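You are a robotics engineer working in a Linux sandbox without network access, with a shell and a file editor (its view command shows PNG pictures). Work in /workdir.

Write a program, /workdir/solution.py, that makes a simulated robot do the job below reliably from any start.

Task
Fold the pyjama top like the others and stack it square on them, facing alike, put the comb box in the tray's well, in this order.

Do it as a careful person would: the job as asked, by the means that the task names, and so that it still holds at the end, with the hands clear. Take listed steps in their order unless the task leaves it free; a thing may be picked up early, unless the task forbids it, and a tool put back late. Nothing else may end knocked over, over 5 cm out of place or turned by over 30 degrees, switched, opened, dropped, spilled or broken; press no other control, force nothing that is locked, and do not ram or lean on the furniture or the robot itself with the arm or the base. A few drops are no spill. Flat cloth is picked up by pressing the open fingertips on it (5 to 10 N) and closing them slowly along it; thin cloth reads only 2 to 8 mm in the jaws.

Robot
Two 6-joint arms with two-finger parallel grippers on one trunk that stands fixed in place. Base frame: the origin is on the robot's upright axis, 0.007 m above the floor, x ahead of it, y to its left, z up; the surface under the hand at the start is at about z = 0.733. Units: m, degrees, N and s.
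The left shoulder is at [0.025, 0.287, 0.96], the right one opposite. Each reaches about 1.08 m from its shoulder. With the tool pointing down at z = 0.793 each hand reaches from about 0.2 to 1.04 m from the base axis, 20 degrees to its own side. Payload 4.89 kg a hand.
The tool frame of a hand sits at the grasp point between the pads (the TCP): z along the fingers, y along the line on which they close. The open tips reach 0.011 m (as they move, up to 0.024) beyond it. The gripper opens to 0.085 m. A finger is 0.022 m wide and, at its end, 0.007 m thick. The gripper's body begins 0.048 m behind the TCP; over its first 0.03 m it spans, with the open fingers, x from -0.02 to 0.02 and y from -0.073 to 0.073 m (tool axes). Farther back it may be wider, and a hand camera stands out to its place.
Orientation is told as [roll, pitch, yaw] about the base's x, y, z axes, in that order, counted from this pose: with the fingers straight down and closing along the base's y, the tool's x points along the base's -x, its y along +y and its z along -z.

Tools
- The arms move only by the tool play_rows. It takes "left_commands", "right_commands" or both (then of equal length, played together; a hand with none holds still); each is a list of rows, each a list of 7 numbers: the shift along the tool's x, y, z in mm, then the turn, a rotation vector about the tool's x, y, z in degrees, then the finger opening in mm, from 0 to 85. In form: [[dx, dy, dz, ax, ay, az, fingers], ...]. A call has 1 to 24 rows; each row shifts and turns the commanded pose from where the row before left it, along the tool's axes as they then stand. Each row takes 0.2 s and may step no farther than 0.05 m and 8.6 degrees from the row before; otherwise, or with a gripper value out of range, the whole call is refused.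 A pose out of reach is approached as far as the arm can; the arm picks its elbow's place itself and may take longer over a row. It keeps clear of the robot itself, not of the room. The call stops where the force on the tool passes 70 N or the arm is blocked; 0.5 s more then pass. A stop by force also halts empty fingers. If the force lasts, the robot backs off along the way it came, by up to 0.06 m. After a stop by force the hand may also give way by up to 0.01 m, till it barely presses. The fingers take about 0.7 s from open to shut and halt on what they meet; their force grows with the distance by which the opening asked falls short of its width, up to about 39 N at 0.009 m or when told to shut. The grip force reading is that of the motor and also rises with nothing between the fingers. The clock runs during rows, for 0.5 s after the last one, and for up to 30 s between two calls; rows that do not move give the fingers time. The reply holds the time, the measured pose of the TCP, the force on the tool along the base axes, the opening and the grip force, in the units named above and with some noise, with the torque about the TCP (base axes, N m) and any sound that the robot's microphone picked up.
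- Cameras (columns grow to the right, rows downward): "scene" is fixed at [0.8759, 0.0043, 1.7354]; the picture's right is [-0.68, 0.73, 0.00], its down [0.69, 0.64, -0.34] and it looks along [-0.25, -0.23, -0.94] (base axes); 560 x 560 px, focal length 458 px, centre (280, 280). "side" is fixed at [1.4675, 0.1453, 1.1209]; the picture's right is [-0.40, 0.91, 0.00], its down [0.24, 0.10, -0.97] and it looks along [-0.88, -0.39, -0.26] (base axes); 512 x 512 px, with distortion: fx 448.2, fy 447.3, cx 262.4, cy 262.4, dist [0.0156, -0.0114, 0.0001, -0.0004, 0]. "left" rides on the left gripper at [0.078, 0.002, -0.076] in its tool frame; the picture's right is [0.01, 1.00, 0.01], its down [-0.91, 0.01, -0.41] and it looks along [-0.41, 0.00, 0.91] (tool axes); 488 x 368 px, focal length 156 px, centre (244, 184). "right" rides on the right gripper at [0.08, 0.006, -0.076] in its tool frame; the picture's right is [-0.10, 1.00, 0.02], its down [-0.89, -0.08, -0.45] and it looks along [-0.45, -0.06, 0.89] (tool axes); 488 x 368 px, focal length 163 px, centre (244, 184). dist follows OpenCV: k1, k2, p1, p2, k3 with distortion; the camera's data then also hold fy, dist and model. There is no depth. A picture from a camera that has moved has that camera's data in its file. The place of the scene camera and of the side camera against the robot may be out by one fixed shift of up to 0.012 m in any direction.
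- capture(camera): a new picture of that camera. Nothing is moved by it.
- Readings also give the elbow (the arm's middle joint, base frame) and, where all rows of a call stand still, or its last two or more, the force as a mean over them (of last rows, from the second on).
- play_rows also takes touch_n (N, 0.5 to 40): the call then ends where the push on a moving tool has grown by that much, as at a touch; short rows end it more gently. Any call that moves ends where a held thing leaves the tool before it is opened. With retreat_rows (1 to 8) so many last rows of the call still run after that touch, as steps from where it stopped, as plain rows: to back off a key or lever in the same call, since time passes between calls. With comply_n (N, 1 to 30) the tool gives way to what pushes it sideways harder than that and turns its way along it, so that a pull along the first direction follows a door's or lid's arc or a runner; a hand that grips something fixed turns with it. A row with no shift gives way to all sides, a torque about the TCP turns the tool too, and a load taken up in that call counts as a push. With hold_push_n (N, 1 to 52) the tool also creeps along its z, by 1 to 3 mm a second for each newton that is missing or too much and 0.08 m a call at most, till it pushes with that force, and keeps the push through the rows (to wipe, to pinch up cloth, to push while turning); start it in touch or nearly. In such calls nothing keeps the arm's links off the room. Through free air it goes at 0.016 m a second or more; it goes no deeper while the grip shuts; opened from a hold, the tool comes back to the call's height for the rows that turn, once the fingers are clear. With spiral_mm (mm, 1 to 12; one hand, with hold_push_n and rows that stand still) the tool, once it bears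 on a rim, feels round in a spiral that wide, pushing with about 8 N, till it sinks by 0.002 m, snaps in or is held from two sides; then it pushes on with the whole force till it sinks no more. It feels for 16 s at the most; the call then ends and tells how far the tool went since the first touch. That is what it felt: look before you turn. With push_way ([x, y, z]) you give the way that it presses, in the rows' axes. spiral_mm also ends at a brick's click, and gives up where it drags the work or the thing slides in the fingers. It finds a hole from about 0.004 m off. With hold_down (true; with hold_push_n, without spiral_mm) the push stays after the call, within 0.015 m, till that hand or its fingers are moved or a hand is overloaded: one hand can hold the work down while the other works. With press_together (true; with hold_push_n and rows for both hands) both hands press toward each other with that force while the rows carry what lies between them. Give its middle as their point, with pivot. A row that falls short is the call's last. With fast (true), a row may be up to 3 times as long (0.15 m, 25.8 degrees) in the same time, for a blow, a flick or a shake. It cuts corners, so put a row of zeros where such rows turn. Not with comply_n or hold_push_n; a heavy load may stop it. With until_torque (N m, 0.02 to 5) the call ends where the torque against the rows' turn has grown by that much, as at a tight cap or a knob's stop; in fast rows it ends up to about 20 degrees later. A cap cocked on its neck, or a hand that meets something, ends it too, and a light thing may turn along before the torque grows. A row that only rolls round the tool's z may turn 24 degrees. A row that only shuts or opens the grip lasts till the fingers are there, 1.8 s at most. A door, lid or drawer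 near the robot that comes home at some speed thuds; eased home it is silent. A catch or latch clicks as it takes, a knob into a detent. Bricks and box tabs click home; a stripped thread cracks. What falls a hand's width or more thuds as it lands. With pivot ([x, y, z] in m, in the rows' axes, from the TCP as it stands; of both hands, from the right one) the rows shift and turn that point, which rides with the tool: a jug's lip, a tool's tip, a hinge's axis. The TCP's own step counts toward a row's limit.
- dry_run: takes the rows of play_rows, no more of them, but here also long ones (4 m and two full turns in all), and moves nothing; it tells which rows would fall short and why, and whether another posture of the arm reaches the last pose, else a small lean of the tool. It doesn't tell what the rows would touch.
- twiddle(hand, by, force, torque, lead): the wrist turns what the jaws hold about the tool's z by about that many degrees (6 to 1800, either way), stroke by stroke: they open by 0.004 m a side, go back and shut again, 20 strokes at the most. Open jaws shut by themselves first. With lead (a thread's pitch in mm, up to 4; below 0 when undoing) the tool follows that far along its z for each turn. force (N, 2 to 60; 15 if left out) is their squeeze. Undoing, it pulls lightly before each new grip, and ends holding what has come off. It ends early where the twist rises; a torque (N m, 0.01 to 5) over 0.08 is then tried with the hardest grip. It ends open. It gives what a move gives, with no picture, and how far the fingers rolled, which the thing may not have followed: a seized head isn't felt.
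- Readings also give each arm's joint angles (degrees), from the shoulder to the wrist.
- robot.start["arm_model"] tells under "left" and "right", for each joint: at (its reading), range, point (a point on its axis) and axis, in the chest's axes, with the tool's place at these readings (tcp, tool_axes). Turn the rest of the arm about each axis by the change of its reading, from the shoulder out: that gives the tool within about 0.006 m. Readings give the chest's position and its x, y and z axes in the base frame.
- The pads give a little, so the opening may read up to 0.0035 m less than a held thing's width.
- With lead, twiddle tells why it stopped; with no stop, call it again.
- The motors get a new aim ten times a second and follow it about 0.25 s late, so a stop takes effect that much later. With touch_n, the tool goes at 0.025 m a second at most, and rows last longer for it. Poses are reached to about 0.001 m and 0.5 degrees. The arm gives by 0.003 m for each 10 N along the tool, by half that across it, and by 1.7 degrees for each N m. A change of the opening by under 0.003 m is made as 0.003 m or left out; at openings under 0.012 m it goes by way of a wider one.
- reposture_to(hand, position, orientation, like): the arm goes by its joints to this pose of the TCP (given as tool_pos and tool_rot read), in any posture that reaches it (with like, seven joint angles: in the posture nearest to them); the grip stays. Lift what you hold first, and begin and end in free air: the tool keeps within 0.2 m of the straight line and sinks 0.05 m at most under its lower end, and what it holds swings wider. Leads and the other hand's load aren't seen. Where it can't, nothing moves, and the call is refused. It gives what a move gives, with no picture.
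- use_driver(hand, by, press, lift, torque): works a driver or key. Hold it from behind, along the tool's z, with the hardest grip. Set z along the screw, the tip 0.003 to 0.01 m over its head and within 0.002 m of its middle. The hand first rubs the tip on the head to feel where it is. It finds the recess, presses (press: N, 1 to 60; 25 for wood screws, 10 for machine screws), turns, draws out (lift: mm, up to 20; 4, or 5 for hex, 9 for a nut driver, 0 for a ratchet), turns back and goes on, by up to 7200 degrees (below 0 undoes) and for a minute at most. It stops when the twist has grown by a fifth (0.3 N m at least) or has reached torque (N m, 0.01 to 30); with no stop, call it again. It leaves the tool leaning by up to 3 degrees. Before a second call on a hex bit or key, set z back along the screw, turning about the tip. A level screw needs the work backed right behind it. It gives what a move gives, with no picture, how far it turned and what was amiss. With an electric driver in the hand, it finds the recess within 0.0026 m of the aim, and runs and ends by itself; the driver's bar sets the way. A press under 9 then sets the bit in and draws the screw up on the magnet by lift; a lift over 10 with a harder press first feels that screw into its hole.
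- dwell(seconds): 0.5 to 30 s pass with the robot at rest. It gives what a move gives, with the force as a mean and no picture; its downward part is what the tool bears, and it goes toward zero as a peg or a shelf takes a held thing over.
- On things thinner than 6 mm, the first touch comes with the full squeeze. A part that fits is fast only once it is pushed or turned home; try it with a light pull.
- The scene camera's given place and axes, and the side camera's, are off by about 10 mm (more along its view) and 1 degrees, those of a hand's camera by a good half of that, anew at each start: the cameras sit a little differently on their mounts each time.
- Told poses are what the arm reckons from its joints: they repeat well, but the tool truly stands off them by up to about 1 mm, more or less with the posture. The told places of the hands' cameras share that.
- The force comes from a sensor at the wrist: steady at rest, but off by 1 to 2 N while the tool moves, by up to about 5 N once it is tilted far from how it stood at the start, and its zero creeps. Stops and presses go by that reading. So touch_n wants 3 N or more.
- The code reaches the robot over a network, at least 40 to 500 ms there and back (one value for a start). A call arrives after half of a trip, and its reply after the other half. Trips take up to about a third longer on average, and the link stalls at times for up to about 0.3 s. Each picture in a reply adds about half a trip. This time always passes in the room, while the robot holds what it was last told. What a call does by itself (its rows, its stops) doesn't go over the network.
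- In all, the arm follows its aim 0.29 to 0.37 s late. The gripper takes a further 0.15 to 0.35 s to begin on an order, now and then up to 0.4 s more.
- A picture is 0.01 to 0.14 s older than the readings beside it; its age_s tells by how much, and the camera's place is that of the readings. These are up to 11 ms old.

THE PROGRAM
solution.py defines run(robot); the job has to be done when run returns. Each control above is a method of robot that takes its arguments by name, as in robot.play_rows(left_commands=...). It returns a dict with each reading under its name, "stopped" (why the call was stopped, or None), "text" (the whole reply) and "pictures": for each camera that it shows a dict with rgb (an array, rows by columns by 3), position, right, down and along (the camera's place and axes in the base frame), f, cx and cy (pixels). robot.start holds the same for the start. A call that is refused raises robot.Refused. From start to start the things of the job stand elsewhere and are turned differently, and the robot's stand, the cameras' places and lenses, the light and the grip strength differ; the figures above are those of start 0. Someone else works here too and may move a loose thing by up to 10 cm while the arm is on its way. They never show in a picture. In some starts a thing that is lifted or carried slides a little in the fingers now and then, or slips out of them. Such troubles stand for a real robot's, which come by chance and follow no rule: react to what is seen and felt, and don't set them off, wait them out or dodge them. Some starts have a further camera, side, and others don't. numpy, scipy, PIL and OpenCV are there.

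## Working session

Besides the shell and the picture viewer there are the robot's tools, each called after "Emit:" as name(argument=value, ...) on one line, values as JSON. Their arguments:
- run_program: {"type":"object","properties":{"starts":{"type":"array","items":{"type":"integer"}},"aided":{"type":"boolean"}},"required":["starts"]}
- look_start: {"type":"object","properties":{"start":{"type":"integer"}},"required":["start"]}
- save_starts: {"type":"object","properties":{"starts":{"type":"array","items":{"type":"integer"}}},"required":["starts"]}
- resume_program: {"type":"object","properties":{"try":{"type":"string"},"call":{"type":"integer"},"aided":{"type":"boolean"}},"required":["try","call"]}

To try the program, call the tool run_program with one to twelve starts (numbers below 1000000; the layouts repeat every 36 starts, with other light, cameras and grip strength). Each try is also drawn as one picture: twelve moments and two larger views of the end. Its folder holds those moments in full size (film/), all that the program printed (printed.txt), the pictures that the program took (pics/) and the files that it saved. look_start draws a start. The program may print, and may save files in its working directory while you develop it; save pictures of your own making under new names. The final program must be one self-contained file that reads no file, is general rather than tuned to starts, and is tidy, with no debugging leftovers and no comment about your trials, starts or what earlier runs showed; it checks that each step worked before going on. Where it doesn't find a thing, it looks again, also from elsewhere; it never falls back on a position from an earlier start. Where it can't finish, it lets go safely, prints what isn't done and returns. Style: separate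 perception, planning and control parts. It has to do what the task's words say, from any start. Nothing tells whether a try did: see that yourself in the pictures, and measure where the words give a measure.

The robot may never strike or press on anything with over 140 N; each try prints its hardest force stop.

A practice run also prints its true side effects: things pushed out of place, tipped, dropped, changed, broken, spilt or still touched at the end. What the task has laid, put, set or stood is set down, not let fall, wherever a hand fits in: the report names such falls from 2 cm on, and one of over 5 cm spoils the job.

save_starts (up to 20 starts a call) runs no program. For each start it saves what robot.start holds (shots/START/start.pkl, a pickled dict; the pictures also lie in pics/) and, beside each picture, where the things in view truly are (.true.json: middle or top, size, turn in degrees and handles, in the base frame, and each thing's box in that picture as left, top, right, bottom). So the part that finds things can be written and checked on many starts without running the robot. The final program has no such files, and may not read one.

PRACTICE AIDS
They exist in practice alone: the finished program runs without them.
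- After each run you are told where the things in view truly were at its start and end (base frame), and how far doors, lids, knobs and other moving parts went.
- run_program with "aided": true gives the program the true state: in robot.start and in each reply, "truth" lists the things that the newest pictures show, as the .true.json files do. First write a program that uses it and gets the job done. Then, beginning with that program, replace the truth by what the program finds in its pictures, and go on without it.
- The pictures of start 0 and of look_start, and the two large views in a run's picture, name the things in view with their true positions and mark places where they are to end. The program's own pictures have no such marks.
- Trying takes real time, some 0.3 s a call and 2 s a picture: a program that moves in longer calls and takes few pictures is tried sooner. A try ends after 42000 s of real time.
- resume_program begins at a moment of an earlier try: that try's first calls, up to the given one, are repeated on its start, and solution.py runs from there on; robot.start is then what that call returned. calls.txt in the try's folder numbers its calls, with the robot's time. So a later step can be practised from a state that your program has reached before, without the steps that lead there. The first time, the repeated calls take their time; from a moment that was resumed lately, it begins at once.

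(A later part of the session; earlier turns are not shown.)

```bash
cd /workdir && cat src/44_spread.py src/46_fold.py
```

```text
# =====================================================================================
# Planning: from a heap to a flat top, face down
# =====================================================================================

@dataclass
class Hanging:
    """One go at spreading the top: pinch it, let it hang with the hands twisted thus, lay it out as one of the drapes."""
    name: str
    pinches: dict
    drapes: list = None
    twists: dict = None

    def drapes_for(self, width):
        """How the top may lie; where that is unknown, guesses from how far apart the hands come."""
        depth = 0.28 if width > 0.38 else 0.36
        guess = Drape([(0, width / 2), (depth / 2, 0.19), (depth, 0.13), (depth, -0.13), (depth / 2, -0.19), (0, -width / 2)],
                      [("right", (0.25, -0.05), 0.98, 0.5), ("right", (0, -width / 2), 0.95, 0.5)])
        return self.drapes or [guess, guess.turned_over()]


class Spreader:
    """Chooses where to take the top next. Laid down by its shoulders it lies smooth; other holds bring those to light."""

    ROPE = Drape([(0, 0), (0.25, 0.1), (0.4, 0.08), (0.45, 0), (0.4, -0.08), (0.25, -0.1)],
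                 [("right", (0.43, 0), 0.85, 1.0), ("left", (0, 0), 0.87, 1.0)])
    LEGIBLE = 0.36

    def __init__(self, planner):
        self.planner = planner
        self.tried = []

    def rope(self, shape):
        """Hang the top from one of its tips."""
        tips = shape.tips()
        first = self.tried.count("rope") // 2 % max(len(tips), 1)
        for hand, tip in product(HANDS, tips[first:] + tips[:first]):
            if self.planner.room(tip.place) > 0.01 and (pinches := self.planner.pinches(hand, tip)):
                return Hanging("rope", {hand: pinches[0]}, [self.ROPE])
        return None

    def _two_hands(self, name, shape, left, right, drapes=None):
        """The hanging from two grips, with the fingers' pads turned into the plane of the cloth; None if out of reach."""
        frame = Frame((left.place + right.place) / 2, wrap(bearing(left.place - right.place) - 90))
        if abs(frame.angle) > 105:
            return None
        clothward = frame.angle + (0 if frame.local(shape.centre)[0] > 0 else 180)
        choices = []
        for pair in product(self.planner.pinches("left", left), self.planner.pinches("right", right)):
            aims = {hand: pinch.aim for hand, pinch in zip(HANDS, pair)}
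            if self.planner.passable([aims, {hand: self.planner.above(hand, aim) for hand, aim in aims.items()}]):
                twists = {hand: self.planner.reach[hand].yaw(pinch.aim) - frame.angle
                          + wrap(clothward - bearing(pinch.inward)) * (length(pinch.inward) > 0.6)
                          for hand, pinch in zip(HANDS, pair)}
                cost = abs(twists["left"]) + abs(twists["right"] - 60) + 0.1 * twists["left"]
                choices.append((cost, Hanging(name, dict(zip(HANDS, pair)), drapes, twists)))
        return min(choices, key=lambda choice: choice[0], default=(0, None))[1]

    def by_tips(self, shape):
        """Take two sharp tips that lie far apart, but not the same sort of pair time after time."""
        worth = lambda a, b: length(a.place - b.place) + min(a.sharpness, b.sharpness, 80) / 800
        pairs = sorted(combinations(shape.tips(), 2), key=lambda pair: -worth(*pair))
        longest = length(pairs[0][0].place - pairs[0][1].place) if pairs else 0.0
        if self.tried[-1:] == ["tips"]:
            pairs = [pair for pair in pairs if length(pair[0].place - pair[1].place) < 0.85 * longest]
        for pair in pairs:
            for left, right in (pair, pair[::-1]):
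                if length(left.place - right.place) > 0.22 and (hanging := self._two_hands("tips", shape, left, right)):
                    return hanging
        return None

    @staticmethod
    def _drape(name, spots):
        """How the top lies beyond the hands that hold it at these spots of its pattern."""
        frame = Frame((spots[0] + spots[1]) / 2, bearing(spots[0] - spots[1]) - 90)
        laid = lambda spot: frame.local(spot) * (np.sign(frame.local(Pattern.MIDDLE)[0]), 1) - (0.02, 0)
        pair = lambda spot: sorted((laid(spot * (1, side)) for side in (1, -1)), key=lambda place: -place[1])
        if name == "shoulders":
            wanted = [("left", place, 0.96, 0.5) for spot in (Pattern.WAIST, Pattern.SLEEVE) for place in pair(spot)]
            wanted.append(("right", laid(Pattern.MIDDLE), 1.02, 0.7))
        else:
            wanted = [(hand, place, 0.98, 0.7) for hand, place in zip(HANDS, pair(Pattern.SHOULDER if name == "hem" else Pattern.HEM))]
        return Drape(cv2.convexHull(laid(Pattern.OUTLINE).astype(np.float32))[:, 0], wanted)

    def by_spots(self, lie, face_up, name, spots):
        """The hanging from two spots of the pattern, and the cost of laying it down."""
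        grips = [lie.shoulder(spot) if name == "shoulders" else lie.corner(spot) for spot in spots]
        if not all(grips) or length(grips[0].place - grips[1].place) < 0.17:
            return None, np.inf
        drape = self._drape(name, spots)
        drapes = [drape, drape.turned_over()]
        if name in ("shoulders", "hem") and face_up is not None:
            drapes = [drapes[int(face_up ^ (spots[0][1] > 0) ^ (name == "hem"))]]
        hanging = self._two_hands(name, lie.shape, *grips, drapes)
        if not hanging:
            return None, np.inf
        hold = Hold(lie.frame, length(spots[0] - spots[1]) - 0.02, self.planner.table.z, 0.0, hanging.twists)
        return hanging, self.planner.lay(hold, drapes)[0]

    def by_pattern(self, lie, face_up):
        """Take the two known spots that lead soonest to a top laid face down by its shoulders."""
        choices = []
        for side in (1, -1):
            hem, sleeve, shoulder = (spot * (1, side) for spot in (Pattern.HEM, Pattern.SLEEVE, Pattern.SHOULDER))
            holds = [("hem", 0.3 if face_up and side < 0 else 1.4, (hem, hem * (1, -1))), ("sleeves", 2.4, (sleeve, sleeve * (1, -1))),
                     ("side", 2.6, (sleeve, hem)), ("side", 2.6, (hem, sleeve))]
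            for name, goes, spots in holds + [("shoulders", 0.6 if face_up and side < 0 else 0.0, (shoulder, shoulder * (1, -1)))] * (face_up is not None):
                hanging, cost = self.by_spots(lie, face_up, name, spots)
                DBG(name, side, goes, cost)
                choices.append((goes + 0.6 * np.log1p(cost) + 0.6 * self.tried[-3:].count(name), hanging))
        cost, hanging = min(choices, key=lambda choice: choice[0])
        return hanging if np.isfinite(cost) else None

    def choose(self, lie, face_up):
        hanging = self.by_pattern(lie, face_up) if lie.score > self.LEGIBLE else None
        if not hanging and lie.shape.area > 0.038 and self.tried[-3:] != ["tips"] * 3:
            hanging = self.by_tips(lie.shape)
        hanging = hanging or self.rope(lie.shape)
        self.tried.append(hanging.name if hanging else "nothing")
        return hanging


# =====================================================================================
# Planning: folds, and the way onto the pile
# =====================================================================================

@dataclass
class Stroke:
    """One hand or two pinch the cloth, carry it through some legs, and draw off it in a flat direction."""
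    pinches: dict
    legs: list
    off: np.ndarray
    cost: float

    def joined(self, other):
        return Stroke(self.pinches | other.pinches, [a | b for a, b in zip(self.legs, other.legs)], self.off, self.cost + other.cost)


class Folder:
    """Plans the strokes that fold the top and that take it to the pile."""

    BITE = 0.012  # how far from the cloth's edge the fingertips hold it

    def __init__(self, planner):
        self.planner, self.z = planner, planner.table.z

    def _reaching(self, hand, tips, axes):
        """The aim for these fingertips, tilted outward from these axes as far as reach needs; and that tilt."""
        reach = self.planner.reach[hand]
        for tilt in range(0, 80, 4):
            aim = Aim.tips_at(tips, turn_about(-at(across(reach.outward(tips))), tilt) @ axes)
            if reach.slack(aim.pos, aim.axes[:, 2]) > 0.015:
                break
        return aim, tilt

    def _stroke(self, hand, pinch, poses, off):
        """The stroke through these fingertips and axes, if the arm can make it."""
        reach = self.planner.reach[hand]
        aims, tilts = zip(*(self._reaching(hand, *pose) for pose in poses))
        rolls = np.array([reach.roll(aim.pos, aim.axes) for aim in (pinch.aim, *aims)])
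        if (np.abs(rolls).max() < reach.ROLL_LIMIT and np.abs(np.diff(rolls)).max() < 120
                and all(self.planner.clear(hand, aim.shifted(0.006 * UP), 0.0) for aim in aims)):
            cost = pinch.cost + max(tilts) / 100 + self.planner.distance(hand, aims[-1].pos)
            return Stroke({hand: pinch}, [{hand: aim} for aim in aims], off, cost)
        return None

    @staticmethod
    def _cheapest(strokes):
        return min(filter(None, strokes), key=lambda stroke: stroke.cost, default=None)

    def _turn_over(self, hand, pinch, start, end, height, slant, drag=0.0):
        """The stroke that turns an edge over from its start to its end, after drawing all the cloth back by drag."""
        edge, span = Frame(start, bearing(end - start)), length(end - start)
        parts, radius = np.linspace(0, 1, 9)[1:], span / 2 - self.BITE
        spots = np.column_stack([span / 2 - drag - radius * np.cos(np.pi * parts),
                                 min(0.8 * radius, 0.11) * np.sin(np.pi * parts) + height * parts, parts])
        if drag:
            spots = np.vstack([(self.BITE, 0.012, 0.0), (self.BITE - drag, 0.02, 0.0), spots])
        skew = wrap(bearing(pinch.inward) - edge.angle)
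        poses = [(at(edge.place((x, 0.0)), self.z + z), turn_about(at(heading(edge.angle + 90)), slant * np.clip(2 * part - 0.8, 0, 1))
                  @ turn_about(UP, -2 * skew * part) @ pinch.aim.axes) for x, z, part in spots]
        return self._stroke(hand, pinch, poses, heading(edge.angle))

    def fold(self, start, end, height):
        """Turn the cloth's edge over from one place to another, with one hand."""
        return self._cheapest(self._turn_over(hand, pinch, start, end, height, 40) for hand in HANDS
                              for pinch in self.planner.pinches(hand, Grip(start, unit(start - end)), 30))

    def half_fold(self, starts, span, far=0.9):
        """Turn the shoulders over by this span with both hands, having drawn the top near enough for that."""
        way, ends = unit(span), starts + span
        drag = next((drag for drag in np.arange(0, 0.16, 0.01) if max(map(self.planner.distance, HANDS, ends - drag * way)) < far), 0.16)
        options = [[stroke for lean in range(0, 46, 9) for pinch in self.planner.stances(hand, Grip(start, -way), 0, side * lean)
                    if (stroke := self._turn_over(hand, pinch, start, start + span, 0.016, 25, drag))]
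                   for hand, side, start in zip(HANDS, (1, -1), starts)]
        strokes = sorted((left.joined(right) for left, right in product(*options)), key=lambda stroke: stroke.cost)
        DBG(drag=drag, options=list(map(len, options)))
        return next((stroke for stroke in strokes if self.planner.passable(
            [{hand: pinch.aim for hand, pinch in stroke.pinches.items()}] + stroke.legs)), None)

    @staticmethod
    def _tow(start, goal, run_in):
        """A curve for a towed edge from one frame to another, that ends straight; with the bearing of what trails it."""
        choices = []
        for aside in np.arange(-0.08, 0.081, 0.005):
            gate = goal.place((-run_in, aside))
            corners = np.array([start.origin, gate, goal.place((-run_in / 3, 0.0)), goal.origin])
            places = np.vstack([np.linspace(a, b, 2 + int(length(b - a) / 0.03))[1:] for a, b in zip(corners, corners[1:])])
            tail, angles = start.place((-0.14, 0.0)), []
            for place in places:
                tail = place - 0.14 * unit(place - tail)
                angles.append(start.angle + wrap(bearing(place - tail) - start.angle))
            choices.append((abs(wrap(angles[-1] - goal.angle)) + 10 * abs(aside), places, angles))
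        return min(choices, key=lambda choice: choice[0])[1:]

    def transfer(self, packet, pile, slant=35, opening=55, height=0.03):
        """Take a folded top by the middle of the side that faces the pile, and draw it up onto the pile."""
        side = 90 * np.sign(pile.local(packet.centre)[1])
        start, goal = Frame(packet.centre, packet.angle - side), Frame(pile.centre, pile.angle - side)
        grip = Grip(start.place((packet.size[1] / 2, 0.0)), heading(start.angle))
        start, goal = (Frame(frame.place((packet.size[1] / 2 - 0.025, 0.0)), frame.angle) for frame in (start, goal))
        places, angles = self._tow(start, goal, 0.2)
        DBG(tow=np.round(goal.local(places), 3).tolist(), angles=np.round(wrap(np.array(angles) - goal.angle)))
        levels = np.minimum(self.z + 0.01 + 0.5 * length(places - start.origin), pile.z + height)
        levels[-1] = pile.z + 0.012
        return self._cheapest(
            self._stroke(hand, pinch, [(at(place, z), turn_about(at(heading(angle + 90)), min(50 - slant, 600 * (z - self.z)))
                                        @ turn_about(UP, angle - start.angle) @ pinch.aim.axes)
                                       for place, z, angle in zip(places, levels, angles)], heading(goal.angle))
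            for hand, lean in product(HANDS, range(-40, 41, 8)) for pinch in self.planner.stances(hand, grip, 0, lean, opening, slant))
```

```bash
cd /workdir && cat src/60_arms.py src/62_eyes.py src/64_skills.py
```

```text
# =====================================================================================
# Control: arms and cameras
# =====================================================================================

class Trouble(Exception):
    """A step that did not work."""


class Arms:
    """Turns aims in the base frame into rows, and keeps the newest readings."""

    STEP, TURN, ROLL, ROWS = 0.048, 8.3, 23.0, 24

    def __init__(self, robot):
        self.robot = robot
        self.reading = robot.start
        self.reach = {h: Reach(robot.start["arm_model"][h], np.array(robot.start["chest position"])) for h in HANDS}
        self.opening = {h: 0.0 if self.width(h) < 0.015 else min(85.0, 1000 * self.width(h)) for h in HANDS}

    def pos(self, hand):
        return np.array(self.reading[hand + "_tool_pos"], float)

    def axes(self, hand):
        return Rotation.from_euler("xyz", self.reading[hand + "_tool_rot"], degrees=True).as_matrix() * [-1, 1, -1]

    def pose(self, hand):
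        return Aim(self.pos(hand), self.axes(hand))

    def yaw(self, hand):
        return self.reach[hand].yaw(self.pose(hand))

    def force(self, hand):
        return np.array(self.reading[hand + "_contact_force"], float)

    def width(self, hand):
        return self.reading[hand + "_grip_width"]

    def squeeze(self, hand):
        return self.reading[hand + "_grip_force"]

    def _leg(self, hand, old, new, count):
        """Poses along a straight leg, rolling the way that keeps the last joint inside its range."""
        reach = self.reach[hand]
        rolls = [reach.roll(aim.pos, aim.axes) for aim in (old, new)]
        poses = []
        for part in np.arange(1, count + 1) / count:
            mix = lambda a, b: a + (b - a) * part
            pos = mix(old.pos, new.pos)
            axes = reach.rolled(pos, unit(mix(old.axes[:, 2], new.axes[:, 2])), mix(*rolls))
            poses.append(Aim(pos, axes, mix(old.opening, new.opening)))
        return poses

    @staticmethod
    def _rows(old, poses):
        rows = []
        for new in poses:
            turn = Rotation.from_matrix(old.axes.T @ new.axes).as_rotvec(degrees=True)
            rows.append([*(1000 * old.axes.T @ (new.pos - old.pos)), *turn, new.opening])
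            old = new
        return np.round(rows, 3)

    def preview(self, legs):
        """Some of the poses of both hands on their way through these legs."""
        now = {h: replace(self.pose(h), opening=0.0) for h in HANDS}
        for leg in legs:
            goal = {h: replace(leg.get(h, now[h]), opening=0.0) for h in HANDS}
            yield from (dict(zip(HANDS, aims)) for aims in zip(*(self._leg(h, now[h], goal[h], 6) for h in HANDS)))
            now = goal

    def move(self, *legs, **options):
        """Go through the legs: each a dict of an Aim for each hand that moves, and perhaps its least "rows".

        Gives the reason if the hands did not get to the end.
        """
        hands = [h for h in HANDS if any(h in leg for leg in legs)]
        now = {h: Aim(self.pos(h), self.axes(h), self.opening[h]) for h in hands}
        scale = 3.0 if options.get("fast") else 1.0
        rows = {h: [] for h in hands}
        for leg in legs:
            goal = {h: replace(now[h], **{k: v for k, v in vars(leg.get(h, Aim())).items() if v is not None})
                    for h in hands}
            count = leg.get("rows", 1)
            while True:
                part = {h: self._rows(now[h], self._leg(h, now[h], goal[h], count)) for h in hands}
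                excess = max(max(length(r[:, :3]).max() / (1000 * self.STEP), length(r[:, 3:6]).max() / self.TURN)
                             for r in part.values()) / scale
                if excess <= 1.0:
                    break
                count = max(count + 1, int(count * excess))
            for h in hands:
                rows[h] += part[h].tolist()
            now = goal
        for first in range(0, len(rows[hands[0]]), self.ROWS):
            call = {h + "_commands": rows[h][first:first + self.ROWS] for h in hands}
            self.reading = self.robot.play_rows(**call, **options)
            SAY(self)
            for h in hands:
                self.opening[h] = call[h + "_commands"][-1][6]
            if self.reading["stopped"] or "out of reach" in self.reading["text"]:
                return self.reading["stopped"] or "a pose was out of reach"
        return None

    def wait(self, seconds):
        self.reading = self.robot.dwell(seconds=seconds)




class Eyes:
    """Takes pictures with the hands' cameras, corrected for how these sit on their mounts."""

    SURVEY = ((0.46, 18, 0, 0.25), (0.30, 10, 100, 0.3), (0.30, 10, -100, 0.3), (0.22, 0, 0, 0.3))

    def __init__(self, arms):
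        self.arms = arms
        self.errors = {hand: np.zeros(6) for hand in HANDS}
        self.table = None

    def view(self, hand):
        view = View(self.arms.robot.capture(camera=hand)["pictures"][hand]).correct(self.errors[hand])
        view.hide_fingers(self.arms.pos(hand), self.arms.axes(hand), self.arms.width(hand))
        other = HANDS[hand == "left"]
        for middle, radius in zip(*self.arms.reach[other].body(self.arms.pose(other), self.arms.width(other))):
            if (middle - view.pos) @ view.axes[:, 2] > 0.08:
                view.hide(middle + (radius + 0.006) * np.array(list(product((-1, 1), repeat=3))))
        return view.learn_colours(self.table) if self.table else view

    def survey(self):
        """Look at the table from several sides, and learn the cameras' errors and the table's place from that."""
        views = [self.view(hand) for hand in HANDS]
        for distance, lean, roll, aside in self.SURVEY:
            leg = {}
            for hand, side in zip(HANDS, (1, -1)):
                target = np.array([0.8, side * aside, TABLE_HEIGHT])
                axes = self.arms.reach[hand].leaning(target, lean, roll)
                leg[hand] = Aim(target - distance * axes[:, 2], axes, 85)
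            self.arms.move(leg, fast=True)
            views += [self.view(hand) for hand in HANDS]
        self.errors, z = calibrate(views, HANDS * (len(views) // 2), TABLE_HEIGHT, 0.01)
        self.table = find_table(views, z)
        return [view.learn_colours(self.table) for view in views]


# =====================================================================================
# Control: handling cloth
# =====================================================================================

class Hands:
    """The moves that cloth is handled with. Each raises Trouble where it does not work."""

    def __init__(self, arms, planner):
        self.arms, self.planner, self.z = arms, planner, planner.table.z

    def go(self, *legs, **options):
        stopped = self.arms.move(*legs, **options)
        if stopped:
            raise Trouble(stopped)

    def holds_cloth(self, hand):
        return 0.0004 < self.arms.width(hand) < 0.02

    def carry(self, holds, lean=0.0, brisk=False):
        self.go(*self.planner.route(holds, lean, 0.08 if brisk else 0.044)[1:], fast=brisk)
        if not all(map(self.holds_cloth, holds[0].hands)):
            raise Trouble("the cloth slipped out")

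    def hold(self, hands):
        return Hold.of({hand: self.arms.pose(hand) for hand in hands}, self.arms.reach, self.z)

    def fly(self, aims):
        """Bring these empty hands to their aims and any other out of the way, one after the other if they would meet."""
        leg = {hand: aims.get(hand) or self.planner.rest(hand) for hand in HANDS}
        rest = {hand: self.planner.rest(hand) for hand in HANDS}
        ways = [[leg]] + [[{hand: goal[hand]}, leg] for goal in (leg, rest) for hand in HANDS] + [[rest, leg]]
        while ways:
            way = ways.pop(np.argmax([min(0.0, *map(self.planner.gap, self.arms.preview(way))) for way in ways]))
            if not (stopped := self.arms.move(*way, fast=True)):
                return
            if self.arms.reading["stopped"]:
                break
        raise Trouble(stopped)

    def pinch(self, pinches):
        """Press the open fingertips on the cloth, and sweep the outer one along the table up to the inner one."""
        aims = {hand: pinch.aim for hand, pinch in pinches.items()}
        self.fly({hand: self.planner.above(hand, aim) for hand, aim in aims.items()})
        self.go({hand: aim.shifted(0.014 * UP) for hand, aim in aims.items()}, {**aims, "rows": 2})
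        for hand, aim in aims.items():
            shut = Aim(self.arms.pos(hand) + pinches[hand].shift, opening=0)
            self.arms.move({hand: shut, "rows": 5}, {hand: Aim()}, hold_push_n=7, push_way=np.round(-aim.axes[2], 3).tolist())
            if not self.holds_cloth(hand):
                raise Trouble(f"the {hand} hand caught no cloth")

    def rise(self, hands, height, opening=None):
        return {hand: self.planner.above(hand, replace(self.arms.pose(hand), opening=opening), height) for hand in hands}

    def release(self, hands):
        """Open a little and draw the fingers up out of the cloth."""
        self.go(*[{**self.rise(hands, height, 26), "rows": rows} for height, rows in ((0.006, 3), (0.012, 2), (0.1, 2))])

    def put_down(self):
        """After trouble: lower whatever cloth the hands hold onto the free part of the table, and let go."""
        hands = [hand for hand in HANDS if self.holds_cloth(hand)]
        if hands and (hold := self.hold(hands)).height > 0.04:
            places = Grid(hold.frame.origin, 0.5, 0.02).places().reshape(-1, 2)
            tips = {hand: places + hold.tips(hand)[:2] - hold.frame.origin for hand in hands}
            worth = np.min([np.minimum(self.planner.room(tips[hand]), 1.08 - self.planner.distance(hand, tips[hand]))
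                            for hand in hands], axis=0) - 0.2 * length(places - hold.frame.origin)
            over = replace(hold, frame=Frame(places[np.argmax(worth)], hold.frame.angle))
            if len(hands) == 1:
                other = HANDS[hands == ["left"]]
                self.arms.move(self.rise([other], 0.06, 26), {other: self.planner.rest(other)}, fast=True)
            self.arms.move(*self.planner.route([hold, over, replace(over, height=0.05)])[1:])
        low = [hand for hand in HANDS if self.arms.opening[hand] < 20 or self.hold([hand]).height < 0.08]
        if low:
            self.arms.move({**self.rise(low, 0.008, 30), "rows": 4}, self.rise(low, 0.12))

    def stretch(self, hold):
        """Draw the hands apart until the cloth between them is taut. Gives the width at which it is just straight."""
        wide = self.planner.route([replace(hold, width=max(0.48, hold.width + 0.01))])[0]
        self.arms.move(wide, touch_n=3.5)
        return self.hold(HANDS).width - 0.014

    def hang_and_lay(self, hanging):
        """Lift the top clear, shake it out, and lower it while drawing it back, so that it comes to lie stretched out."""
        self.pinch(hanging.pinches)
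        self.go(self.rise(hanging.pinches, 0.07))
        low = self.hold(hanging.pinches)
        hold = replace(low, width=max(low.width - 0.02, 0.0), twists=hanging.twists or low.twists)
        plan = lambda: self.planner.lay(hold, hanging.drapes_for(hold.width))[1:]
        way, lean = plan()
        if not way:
            raise Trouble("there is no room to lay the top")
        hold = replace(way[-1].toward(way[0], 0.3), height=0.5 if hold.width else 0.56)
        self.carry(*self.planner.lift(low, hold), brisk=True)
        poses = {hand: self.arms.pose(hand) for hand in hold.hands}
        self.go(*[{hand: pose.shifted(-drop * UP) for hand, pose in poses.items()} for drop in (0.09, 0) * 2], fast=True)
        if hold.width:
            hold = replace(hold, width=self.stretch(hold))
            way, lean = plan()
            if not way:
                raise Trouble("there is no room to lay the top")
        LOG('lay', hanging.name, way[-1], 'run', length(way[0].frame.origin - way[-1].frame.origin), 'top', way[0].height, lean)
        self.carry([hold, replace(way[0], height=way[0].height + 0.04)] + way, lean)
        self.release(hold.hands)
        return (way[0].frame.origin + way[-1].frame.origin) / 2

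    def follow(self, legs):
        self.go(*legs[:-1], {**legs[-1], "rows": 2})
        if not all(map(self.holds_cloth, legs[-1])):
            raise Trouble("the cloth slipped out")

    def slide_off(self, stroke):
        """Open a little, and draw the fingers off the cloth's edge."""
        self.go(*[{"rows": rows, **{hand: self.planner.above(hand, end.shifted(at(out * stroke.off), 1000 * self.arms.width(hand) + 18), up)
                                    for hand, end in stroke.legs[-1].items()}}
                  for out, up, rows in ((0.003, 0.005, 3), (0.008, 0.009, 2), (0.03, 0.02, 2), (0.03, 0.09, 1))])

    def stroke(self, stroke):
        self.pinch(stroke.pinches)
        self.follow(stroke.legs)
        PEEK(self)
        self.slide_off(stroke)

    def holds_box(self, hand, box):
        return self.arms.width(hand) > max(self.arms.opening[hand] / 1000 + 0.0004, box.size[1] - 0.008)

    def grasp(self, hand, aim, box):
        """Come down round the box, and close step by step until the fingers just have it."""
        self.go({hand: aim.shifted(0.02 * UP, aim.opening)})
        self.go({hand: aim}, touch_n=8)
        for opening in 1000 * box.size[1] + np.arange(2, -11, -3):
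            self.go({hand: Aim(opening=opening), "rows": 3}, {hand: Aim(), "rows": 2})
            if self.holds_box(hand, box) and self.arms.squeeze(hand) > 8:
                return
        raise Trouble("the fingers missed the comb box")

    def set_down(self, hand, aim):
        """Lower what the hand holds until it stands, then let go."""
        self.go({hand: aim.shifted(0.025 * UP)})
        self.arms.move({hand: aim.shifted(-0.006 * UP)}, touch_n=4)
        if self.arms.pos(hand)[2] > aim.pos[2] + 0.007:
            raise Trouble("the comb box met something above the well's floor")
        opening = 1000 * self.arms.width(hand) + 9
        self.go({**self.rise([hand], 0.001, opening), "rows": 2}, {hand: Aim(), "rows": 3}, self.rise([hand], 0.1))
```

```bash
cd /workdir && cat src/80_job.py exp/dev.py exp/e13.py; ls runs | tail -30; ls tools; cat tools/stage.py tools/f2.py tools/fake.py
```

```text
# =====================================================================================
# The job
# =====================================================================================

class Job:
    """The steps of the job. Each looks first, and looks again to see that it worked."""

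    def __init__(self, robot):
        self.arms = Arms(robot)
        self.eyes = Eyes(self.arms)
        self.pattern = Pattern()

    def survey(self):
        views = self.eyes.survey()
        self.table = self.eyes.table
        tray = find_tray(views, self.table)
        grid = Grid(self.table.centre, self.table.size - 0.02, 0.002, self.table.angle)
        box = find_box(views, grid, self.table.z, tray.rim.outside(grid.places()) > 0.005)
        self.planner = Planner(self.arms.reach, self.table, tray, box)
        self.hands, self.folder = Hands(self.arms, self.planner), Folder(self.planner)
        KEEP('survey', views=views, table=self.table, tray=tray, box=box, errors=self.eyes.errors)
        return find_top(views, self.table, tray)[0].centre

    def look(self, place, distance, hand="left", roll=0.0):
        self.hands.fly({hand: self.planner.viewpoint(hand, place, distance, roll)})
        return self.eyes.view(hand)

    def look_at_top(self, place, distance=0.45, height=0.003):
        views = []
        for distance, roll in ((distance, 0), (0.53, 0), (0.53, 60), (0.53, -60)):
            views.append(self.look(place, distance, roll=roll))
            shape, whole = find_top(views, self.table, self.planner.tray, height)
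            if whole:
                break
            place = shape.centre if shape else place
        if not shape:
            raise Trouble("the top is not on the table")
        KEEP('look', views=views)
        return shape

    def face_up(self, lie):
        if lie.score < 0.55 or lie.collar() is None:
            return None
        views = [self.look(lie.frame.place((0.32, 0.0)), 0.24)]
        clarity = neckline(views, lie, self.table.z)
        KEEP('neck', views=views, frame=lie.frame, clarity=clarity)
        return bool(clarity > 0.025)

    def spread(self, place):
        spreader = Spreader(self.planner)
        for _ in range(8):
            lie = self.pattern.fits(self.look_at_top(place))[0]
            face_up = self.face_up(lie)
            LOG('area', lie.shape.area, 'score', lie.score, 'face up', face_up, lie.frame)
            if spreader.tried[-1:] in (["hem"], ["shoulders"]) and lie.score > 0.85 and face_up is False:
                return lie
            hanging = spreader.choose(lie, face_up)
            try:
                place = self.hands.hang_and_lay(hanging)
            except Trouble as trouble:
                LOG('TROUBLE', trouble)
                self.hands.put_down()
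                place = lie.shape.centre
        raise Trouble("the top would not lie flat")

    def look_at_tray(self):
        """Find the tray and its pile anew."""
        for distance in (0.34, 0.5, 0.34):
            old = self.planner.tray
            view = self.look(old.rim.centre, distance, "right")
            if tray := find_tray([view], self.table):
                self.planner.tray = tray
                KEEP('tray', views=[view], tray=tray)
                if length(tray.rim.centre - old.rim.centre) < 0.04:
                    return tray
        raise Trouble("the tray is not to be seen")

    def fold(self, *plan):
        stroke = self.folder.fold(*plan)
        if not stroke:
            raise Trouble("a fold is out of reach")
        LOG('fold', stroke.hand, stroke.pinch.cost, stroke.cost)
        self.hands.stroke(stroke)

    def fold_sides(self, lie, width):
        for side, (x, height) in product((1, -1), ((0.085, 0.012), (0.262, 0.016))):
            edge = lie.edge((x, 0.0), (0, side))
            self.fold(Frame(lie.frame.place(edge), lie.frame.angle - 90 * side), 2 * abs(edge[1]) - width - 0.004, height)
            lie = replace(lie, shape=self.look_at_top(lie.frame.place(Pattern.MIDDLE), 0.33, 0.005))
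        return lie

    def fold_in_half(self, lie):
        ends = lie.frame.place([lie.edge((0.1, 0.0), (-1, 0)), lie.edge((0.25, 0.0), (1, 0))])
        distances = self.planner.distance("left", ends)
        face_up = bool(distances[1] < distances[0])
        near, far = ends[::-1] if face_up else ends
        edge, drag = Frame(near, bearing(far - near)), np.clip(distances.max() - 0.8, 0, 0.15)
        LOG('half', face_up, drag, ends)
        self.fold(edge, length(far - near) + (0.012 if face_up else 0.0), 0.024, drag)
        shape = self.look_at_top(edge.place((0.28 - drag, 0.0)), 0.33, 0.014)
        return shape.oblong(edge.angle), face_up

    def look_for_box(self, place):
        grid = Grid(self.table.centre, self.table.size - 0.02, 0.001, self.table.angle)
        for distance in (0.25, 0.45, 0.25, 0.25):
            view = self.look(place, distance, "right")
            box = find_box([view], grid, self.table.z, length(grid.places() - place) < 1.2 * distance)
            KEEP('box', views=[view], box=box)
            if box and distance < 0.3 and length(box.centre - place) < 0.05:
                return box
            place = box.centre if box else place
        raise Trouble("the comb box is not to be seen")

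    def put_box(self, hand="right"):
        self.look_at_tray()
        box = self.look_for_box(self.planner.box.centre)
        take, put = self.planner.box_aims(hand, box)
        take = replace(take, opening=1000 * box.size[1] + 22)
        self.hands.fly({hand: self.planner.above(hand, take)})
        KEEP('box', views=[self.eyes.view(hand)], box=box)
        self.hands.grasp(hand, take, box)
        self.hands.go(self.hands.rise([hand], 0.13), {hand: self.planner.above(hand, put, 0.13)})
        KEEP('held', views=[self.eyes.view(hand)], box=box)
        self.hands.set_down(hand, put)
        KEEP('done', views=[self.look(self.planner.tray.well.centre, 0.25, hand)], tray=self.planner.tray)

import time, pickle, os, json
_T0=time.time(); _N=[0]
def START(): return int(os.getcwd().split('start')[-1].split('_')[0])
def LOG(*a):
    with open('log.txt','a') as f:
        with np.printoptions(precision=3,suppress=True,linewidth=200,legacy='1.25'): print(f'{time.time()-_T0:5.0f}',*[round(float(x),4) if isinstance(x,(float,np.floating)) else x for x in a],file=f)
def DBG(*a,**k): LOG('   ',*a,k)
def SAY(a):
    r=a.reading
    LOG(f"      #{a.robot.n} t={r['clock']} stop={r['stopped']}",'OUT OF REACH' if 'out of reach' in r['text'] else '',*[f"{h[0]}:{r[h+'_tool_pos']}{r[h+'_tool_rot']} F{r[h+'_contact_force']} w{r[h+'_grip_width']} g{r[h+'_grip_force']}" for h in HANDS])
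    if 'out of reach' in r['text']: LOG('      TEXT',[l for l in r['text'].split('\n') if 'reach' in l])
def _plain(x):
    if isinstance(x,View): return ('View',{**x.__dict__,'rgb':x.rgb.astype('u1')})
    if isinstance(x,(list,tuple)): return [_plain(y) for y in x]
    if isinstance(x,dict): return {k:_plain(v) for k,v in x.items()}
    if hasattr(x,'__dict__'): return (type(x).__name__,_plain(x.__dict__))
    return x
def KEEP(tag,**k):
    _N[0]+=1; k['truth']=Spy.me.truth; k['call']=Spy.me.n; LOG('keep',_N[0],tag,'open',[x.get('lies_open') for x in Spy.me.truth or [] if x['name']=='blue pyjama top'])
    pickle.dump(_plain(k),open(f'k{_N[0]:02d}_{tag}.pkl','wb'))
class Spy:
    def __init__(s,r): s.r=r; s.n=0; s.start=r.start; s.Refused=r.Refused; s.truth=None; Spy.me=s
    def __getattr__(s,name):
        def f(**k):
            s.n+=1; x=getattr(s.r,name)(**k)
            if name=='capture': s.truth=x.get('truth')
            return x
        return f
def _obj(x):
    if isinstance(x,tuple):
        o=object.__new__(globals()[x[0]]); o.__dict__.update(x[1] if x[0]=='View' else _obj(x[1]))
        if x[0]=='View': o.rgb=o.rgb.astype('f4')
        return o
    if isinstance(x,list): return [_obj(y) for y in x]
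    if isinstance(x,dict): return {k:_obj(v) for k,v in x.items()}
    return x
def RESUME(robot,run):
    job=Job(Spy(robot)); S=_obj(pickle.load(open(f'/workdir/runs/{run}_start{START()}/k01_survey.pkl','rb')))
    job.table=job.eyes.table=S['table']; job.eyes.errors=S['errors']
    job.planner=Planner(job.arms.reach,job.table,S['tray'],S['box']); job.hands=Hands(job.arms,job.planner); job.folder=Folder(job.planner)
    return job
def PEEK(hands): pass
def SNAP(job,place,d=.33):
    v=job.look(place,d); KEEP('look',views=[v])
    return find_top([v],job.table,job.planner.tray)[0]
def SIDE(job,place,hand='left',z=0):
    r=job.arms.reach[hand]; p=at(place-.14*r.outward(place),job.table.z+.05+z)
    job.hands.fly({hand:Aim(p+.1*UP,r.leaning(p,60,90),85)}); job.arms.move({hand:Aim(p)},fast=True); job.eyes.view(hand)
    job.arms.move({hand:Aim(p+.1*UP)},fast=True)
def HOLD(job,place,name,face_up,pick=None):
    lie=job.pattern.fits(job.look_at_top(place))[0]; S=Spreader(job.planner); spot={'hem':Pattern.HEM,'shoulders':Pattern.SHOULDER}[name]
    hg=next(h for s in(1,-1) if (h:=S.by_spots(lie,face_up,name,(spot*(1,s),spot*(1,-s)))[0]))
    if pick is not None: hg.drapes=[hg.drapes[pick]]
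    return job.hands.hang_and_lay(hg)
def WATCH(job,hand,target,d=.3):
    r=job.arms.reach[hand]; ax=r.leaning(target,70,0); a=Aim(target-ax@(0.078-.3*d,0,d-.076),ax,85)
    job.arms.move({hand:a},fast=True); KEEP('watch',views=[job.eyes.view(hand)],target=target); job.arms.move({hand:job.planner.rest(hand)},fast=True)
def MOVE(job,packet,up,**k):
    pile=job.look_at_tray().pile
    s=job.folder.transfer(packet,up,pile,**k); LOG('transfer',k,packet,up,pile,s and (s.hand,s.pinch.cost,s.cost))
    H=job.hands; H.pinch({s.hand:s.pinch}); KEEP('watch',views=[job.eyes.view(s.hand)],target=job.arms.pose(s.hand).tips); H.follow(s.hand,s.aims[:8])
    WATCH(job,HANDS[s.hand=='left'],job.arms.pose(s.hand).tips-.07*UP)
    H.follow(s.hand,s.aims[8:]); H.slide_off(s.hand,s.aims[-1])
    KEEP('pile',views=[job.look(pile.centre,.33,'right')],pile=pile)
    WATCH(job,'right',at(pile.centre,pile.z+.1),.26)

def run(robot):
    job=Job(Spy(robot))
    V=[dict(sides=(90,-90),slant=35),dict(sides=(180,),slant=35),dict(sides=(90,-90),slant=0,opening=45)][START()%3]
    try:
        p=job.survey()
        pile=job.look_at_tray().pile; LOG(pile)
        lie=job.spread(p).centred()
        lie=job.fold_sides(lie,np.clip(pile.size[1]-.01,.14,.16))
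        packet,up=job.fold_in_half(lie)
        MOVE(job,packet,up,**V)
    except Exception as e:
        import traceback; LOG(traceback.format_exc()); print(repr(e)); job.hands.put_down()
    job.put_box()
011_start7
011_start9
012_start28
013_start0
013_start11
013_start17
013_start2
013_start21
013_start26
013_start27
013_start28
013_start5
013_start6
013_start7
013_start9
014_start21
015_start21
016_start21
017_start0
017_start11
017_start17
017_start2
017_start21
017_start22
017_start26
017_start28
017_start5
017_start6
017_start7
017_start9
c1.py
c2.py
c3.py
c4.py
c5.py
cal.pkl
common.py
f2.py
f3.py
fake.py
kv.py
lay36.py
lg.sh
lib.py
looks.py
mont.py
ortho.py
pics.py
pp.py
st1.py
st2.py
st3.py
st4.py
stage.py
tab.py
tables.pkl
v1.py
# stage.py runs [cols]: per try: flat top, strip, packet, pile (maps), as one row
from lib import *
import lib,re
lib.DBG=lambda *a,**k:None
PAT=Pattern(); ims=[];lab=[]; per=int(sys.argv[2]) if len(sys.argv)>2 else 2; px=1880//(4*per)
def mp(v,c,size,ang,z,box=None):
    g=Grid(c,size,size/px,ang); im=bgr(v.plan(g,z)[0]*175/v.wood[1])
    if box is not None: poly(im,g,box,(0,255,255))
    return cv2.resize(up(im),(px,px))
for d in rundirs(sys.argv[1]):
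    st=d.split('start')[1]; sv=sorted(glob.glob(f'/workdir/runs/*_start{st}/k01_survey.pkl'))[-1]; S=kept(sv); tab,tray=S['table'],S['tray']
    ev=re.findall(r'keep (\d+) (look|pile)| (fold|half|transfer) ',open(d+'/log.txt').read()); last=None; P={}; n=0
    for k,kind,e in ev:
        if kind=='look': last=int(k)
        if kind=='pile': P['pile']=int(k)
        if e and e not in P: P[e]=last
    fr=None
    for e in('fold','half','transfer','pile'):
        if P.get(e) is None: ims.append(np.zeros((px,px,3),'u1')); lab.append(st); continue
        k=kept(glob.glob(d+f'/k{P[e]:02d}_*')[0]); v=k['views'][-1]; t=top_truth(k); h=f" h{1000*(t['top_z']-tab.z):.0f}" if t else ''
        if e=='pile': p=k['pile']; ims.append(mp(v,p.centre,.3,p.angle,p.z+.012,p.corners()))
        else:
            s,_=find_top(k['views'],tab,tray); fr=fr or PAT.fits(s)[0].centred().frame
            ims.append(mp(v,s.centre,.3,wrap(2*fr.angle)/2,tab.z+.014) if e=='transfer' else mp(v,fr.place((.19,0)),.46,wrap(2*fr.angle)/2,tab.z+.005,fr.place([(0,.075),(.38,.075),(.38,-.075),(0,-.075)])))
        lab.append(f"{st}.{P[e]}{h}")
cv2.imwrite('../view/a.png',mont(ims,4*per,None,lab))
from lay36 import *
lib.DBG=lib.LOG=lambda *a,**k:None; lib.PEEK=lambda h:None
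for i in eval(sys.argv[1]):
    tab,tray,box=layout(i); R=Fake(); arms=Arms(R); P=Planner(arms.reach,tab,tray,box); H=Hands(arms,P); F=Folder(P); t=time.time(); D={}
    lib.DBG=lambda *a,**k:D.update(k)
    hold=Hold(Frame(np.zeros(2),0),.23,tab.z,0,{'left':-90,'right':90}); d=Spreader._drape('shoulders',(Pattern.SHOULDER,Pattern.SHOULDER*(1,-1)))
    c,way,_=P.lay(hold,[d])
    fr=way[-1].frame; f=Frame(fr.place((.32,0)),fr.angle+180); o='%.1f %s %d '%(c,fr.origin.round(2),fr.angle)
    def do(x):
        if x is None: return '- '
        H.stroke(x); return ''.join(h[0]+'%.0f'%(100*p.cost) for h,p in x.pinches.items())+' '
    for side,(x,y) in product((1,-1),((.13,.141),(.24,.19))): o+=do(F.fold(f.place((x,y*side)),f.place((x,(.155-y)*side)),.012))
    o+=do(F.half_fold(f.place([(.372,-.058),(.372,.058)]),-.375*heading(f.angle),float(sys.argv[2]))); pk=Oblong(f.place((.09+D['drag'],0)),fr.angle,np.array([.19,.165]))
    o+=do(F.transfer(pk,tray.pile))
    print(i,o,'drag %.2f'%D['drag'],np.array(D['tow'])[[0,-8]].round(2).tolist(),D['angles'][[0,-8,-4,-1]],round(time.time()-t,1),R.bad[:1] or '')
# kinematic stand-in for the robot, to catch slips in the code before a run
from lib import *
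import lib
S0=pickle.load(open('/workdir/shots/0/start.pkl','rb'))
class Fake:
    class Refused(Exception): pass
    def __init__(s):
        s.start=dict(S0); s.r=dict(S0,text='',stopped=None); s.rows=0; s.reach={h:Reach(S0['arm_model'][h],np.array(S0['chest position'])) for h in HANDS}; s.bad=[]
    def play_rows(s,**k):
        A={h:Aim(np.array(s.r[h+'_tool_pos']),Rotation.from_euler("xyz", s.r[h + "_tool_rot"], degrees=True).as_matrix() * [-1, 1, -1]) for h in HANDS}
        hs=[h for h in HANDS if h+'_commands' in k]; n=len(k[hs[0]+'_commands']); s.rows+=n
        for i in range(n):
            for h in hs:
                r=np.array(k[h+'_commands'][i]); a=A[h]
                if 'touch_n' in k and len(hs)==2: r[:6]*=17/n/max(length(r[:3]),1)
                A[h]=a=Aim(a.pos+a.axes@r[:3]/1000,a.axes@Rotation.from_rotvec(r[3:6],degrees=True).as_matrix())
                s.r[h+'_grip_width']=max(r[6]/1000,.002)
                if s.reach[h].slack(a.pos,a.axes[:,2])<0: s.bad.append(('reach',h,a.pos))
                if abs(s.reach[h].roll(a.pos,a.axes))>174: s.bad.append(('roll',h,a.pos))
            (one, r1), (other, r2) = (s.reach[h].body(A[h]) for h in HANDS); d=(length(one[:, None] - other) - r1[:, None] - r2).min()
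            if d<.02: s.bad.append(('meet',round(d,3),A['left'].pos,A['right'].pos))
        for h in HANDS: s.r[h+'_tool_pos']=A[h].pos.tolist(); s.r[h+'_tool_rot']=Rotation.from_matrix(A[h].axes*[-1,1,-1]).as_euler('xyz',degrees=True).tolist()
        return dict(s.r)
    def dwell(s,**k): return dict(s.r)
lib.SAY=lambda a:None
if __name__=='__main__':
    lib.DBG=lib.LOG=lambda *a,**k:None
    PAT=Pattern()
    for d in rundirs(sys.argv[1]):
        S=kept(glob.glob(d+'/k*_survey.pkl')[0]); tab,tray=S['table'],S['tray']
        for f in sorted(glob.glob(d+'/k*_look.pkl')):
            R=Fake(); arms=Arms(R); P=Planner(arms.reach,tab,tray); H=Hands(arms,P); t=time.time()
            s,_=find_top(kept(f)['views'],tab,tray); lie=PAT.fits(s)[0]; H.fly({'left':P.viewpoint('left',s.centre,.45)})
            hg=Spreader(P).choose(lie,None); t1=time.time(); w=H.hang_and_lay(hg); H.fly({'left':P.viewpoint('left',w.frame.place((.18,0)),.45)})
            print(f.split('start')[1][:6],'%.2f'%lie.score,hg.name,w.frame.origin,w.frame.angle,R.rows,'%.1f %.1f'%(t1-t,time.time()-t1),len(R.bad),R.bad[:1])
```

```bash
cd /workdir/tools && cat lib.py lay36.py lg.sh kv.py; python3 stage.py '017_*'
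```

```text
import glob,pickle,json,sys,time,os
import numpy as np, cv2
from mont import mont
from common import truth, load
np.set_printoptions(precision=3,suppress=True,linewidth=200)
def DBG(*a,**k): print(*a,k)
def LOG(*a): print(*a)
def SHOW(*a,**k): pass
for _f in sorted(glob.glob('/workdir/src/*.py')): exec(compile(open(_f).read(),_f,'exec'))
def survey(d):
    d='/workdir/runs/'+d; s=pickle.load(open(d+'/start.pkl','rb')); views=[];hands=[]
    for h in HANDS:
        R=Rotation.from_euler("xyz", s[h + "_tool_rot"], degrees=True).as_matrix() * [-1, 1, -1]; p=np.array(s[h+'_tool_pos'])
        v0=View(s['pictures'][h]); lp=v0.axes.T@(p-v0.pos); lR=v0.axes.T@R
        for f in sorted(glob.glob(d+f'/pics/*_{h}.png'))[:5]:
            v=View(load(f)); v.hide_fingers(v.pos+v.axes@lp,v.axes@lR,.085); views.append(v); hands.append(h)
    return views,hands
def bgr(rgb): return np.ascontiguousarray(np.clip(rgb,0,255).astype('u1')[...,::-1])
def up(im): return np.ascontiguousarray(np.swapaxes(im,0,1)[::-1,::-1])
def poly(im,g,pts,c,closed=True): cv2.polylines(im,[np.round(16*g.cell(pts)).astype('i4')],closed,c,1,cv2.LINE_AA,4)
S10=[38,41,47,53,57,60,62,63,64,67]
def _obj(x):
    if isinstance(x,tuple):
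        o=object.__new__(globals()[x[0]]); o.__dict__.update(x[1] if x[0]=='View' else _obj(x[1]))
        if x[0]=='View': o.rgb=o.rgb.astype('f4')
        return o
    if isinstance(x,list): return [_obj(y) for y in x]
    if isinstance(x,dict): return {k:_obj(v) for k,v in x.items()}
    return x
def kept(f): return _obj(pickle.load(open(f,'rb')))
def rundirs(p): return sorted([d for q in p.split(',') for d in glob.glob('/workdir/runs/'+q)],key=lambda d:(d.split('_')[0],int(d.split('start')[-1])))
def top_truth(k): return next((x for x in k.get('truth') or [] if x['name']=='blue pyjama top'),None)
def dot(im,g,p,c,r=3,t=-1): cv2.circle(im,tuple(np.round(g.cell(np.array(p))).astype(int).tolist()),r,c,t)
from fake import *
def layout(i):
    T=pickle.load(open('/workdir/tools/tables.pkl','rb'))[i]; t=truth(i); a=np.degrees(T['ang'])
    tab=Oblong(Frame(np.zeros(2),a).place((T['front']+.41,T['left']-.6)),a,np.array([.82,1.2]),T['z'])
    w=t["tray's well"]; ang=w['yaw']+90; F=Frame(np.array(w['top'][:2]),ang)
    rim=Oblong(F.place((.136,0)),ang,np.array([.35,w['size'][0]+.015]),tab.z+.02)
    well=Oblong(F.origin,ang,np.array(w['size'][::-1]),tab.z+.02)
    pile=Oblong(F.place((.171,0)),ang,np.array([.184,.165]),tab.z+.042)
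    c=t['comb box']; box=Oblong(np.array(c['centre'][:2]),c['yaw'],np.array(c['size'][:2]),tab.z+.018)
    return tab,Tray(rim,well,pile),box
if __name__=='__main__':
  ims=[];lab=[]
  for i in range(36):
    tab,tray,box=layout(i); P=Planner(Arms(Fake()).reach,tab,tray,box)
    O=Grid(tab.centre,tab.size,.01,tab.angle).places().reshape(-1,1,2); out=dotted(Pattern.OUTLINE,.05); res=[]
    g=Grid((.85,.1),(.8,1.4),.0045); im=np.zeros((g.rows,g.columns,3),'u1')
    for o in(tab,tray.rim,tray.pile,box): poly(im,g,o.corners(),(255,255,255))
    for name,angs,sr,c in(('A',range(-60,31,5),(.33,-.10),(0,255,0)),('C',range(120,211,5),(0.0,.10),(0,128,255))):
        best=(9,)
        for a in angs:
            f=Frame(O,a); ok=P.room(f.place(out)).min(1)>.012
            d=np.maximum(P.distance('right',f.place([sr]))[:,0],P.distance('left',f.place([(sr[0],-sr[1])]))[:,0])+9*~ok
            j=d.argmin()
            if d[j]<best[0]: best=(d[j],a,O[j,0])
        f=Frame(best[2],best[1]); poly(im,g,f.place(Pattern.OUTLINE),c)
        res.append(f"{name}{best[0]:.2f} {wrap(2*(best[1]-bearing(P.reach['left'].outward(f.place((.19,0))))))/2:.0f}")
    ims.append(up(im)); lab.append(f"{i} "+' '.join(res))
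  cv2.imwrite('../view/a.png',mont(ims,6,None,lab))
#!/bin/bash
sed -e 's/stop=None//' -e 's/stopped in row/row/' -e 's/the force on the tool changed by as much as was asked.*as the tool got/TOUCH/' -e 's/, /,/g' -e 's/\([0-9]\.[0-9][0-9][0-9]\)[0-9]\([],]\)/\1\2/g' -e 's/  */ /g' /workdir/runs/$1/log.txt
# kv.py runs tags cols [first]: kept views, upright, cropped round their target
from lib import *
cols=int(sys.argv[3]); px=min(1880//cols,470); ims=[];lab=[]
for d in rundirs(sys.argv[1]):
    fs=[f for f in sorted(glob.glob(d+'/k*.pkl')) if f[:-4].split('_')[-1] in sys.argv[2].split(',')]
    for f in fs[int(sys.argv[4]) if len(sys.argv)>4 else 0:]:
        k=kept(f); v=k['views'][-1]; t=top_truth(k); c=np.array(t['centre']) if t else k.get('target')
        if c is None or f.endswith(('box.pkl','held.pkl','tray.pkl','done.pkl')): im=cv2.resize(v.rgb,(px,px))
        else:
            z=unit(c-v.pos); x=unit(np.cross(z,UP if abs(z[2])<.85 else (1,0,0))); y=np.cross(z,x); u=np.linspace(-.15,.15,px)
            im=cv2.remap(v.rgb,v.project(c+u[None,:,None]*x+u[:,None,None]*y).astype('f4'),None,cv2.INTER_CUBIC)
        ims.append(bgr(im*min(175/v.wood[1],1.6) if v.wood[1]<250 else im*1.2)); lab.append(d.split('runs/')[1].replace('start','')+'.'+f.split('/k')[-1][:-4])
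cv2.imwrite('../view/a.png',mont(ims,cols,None,lab))
```

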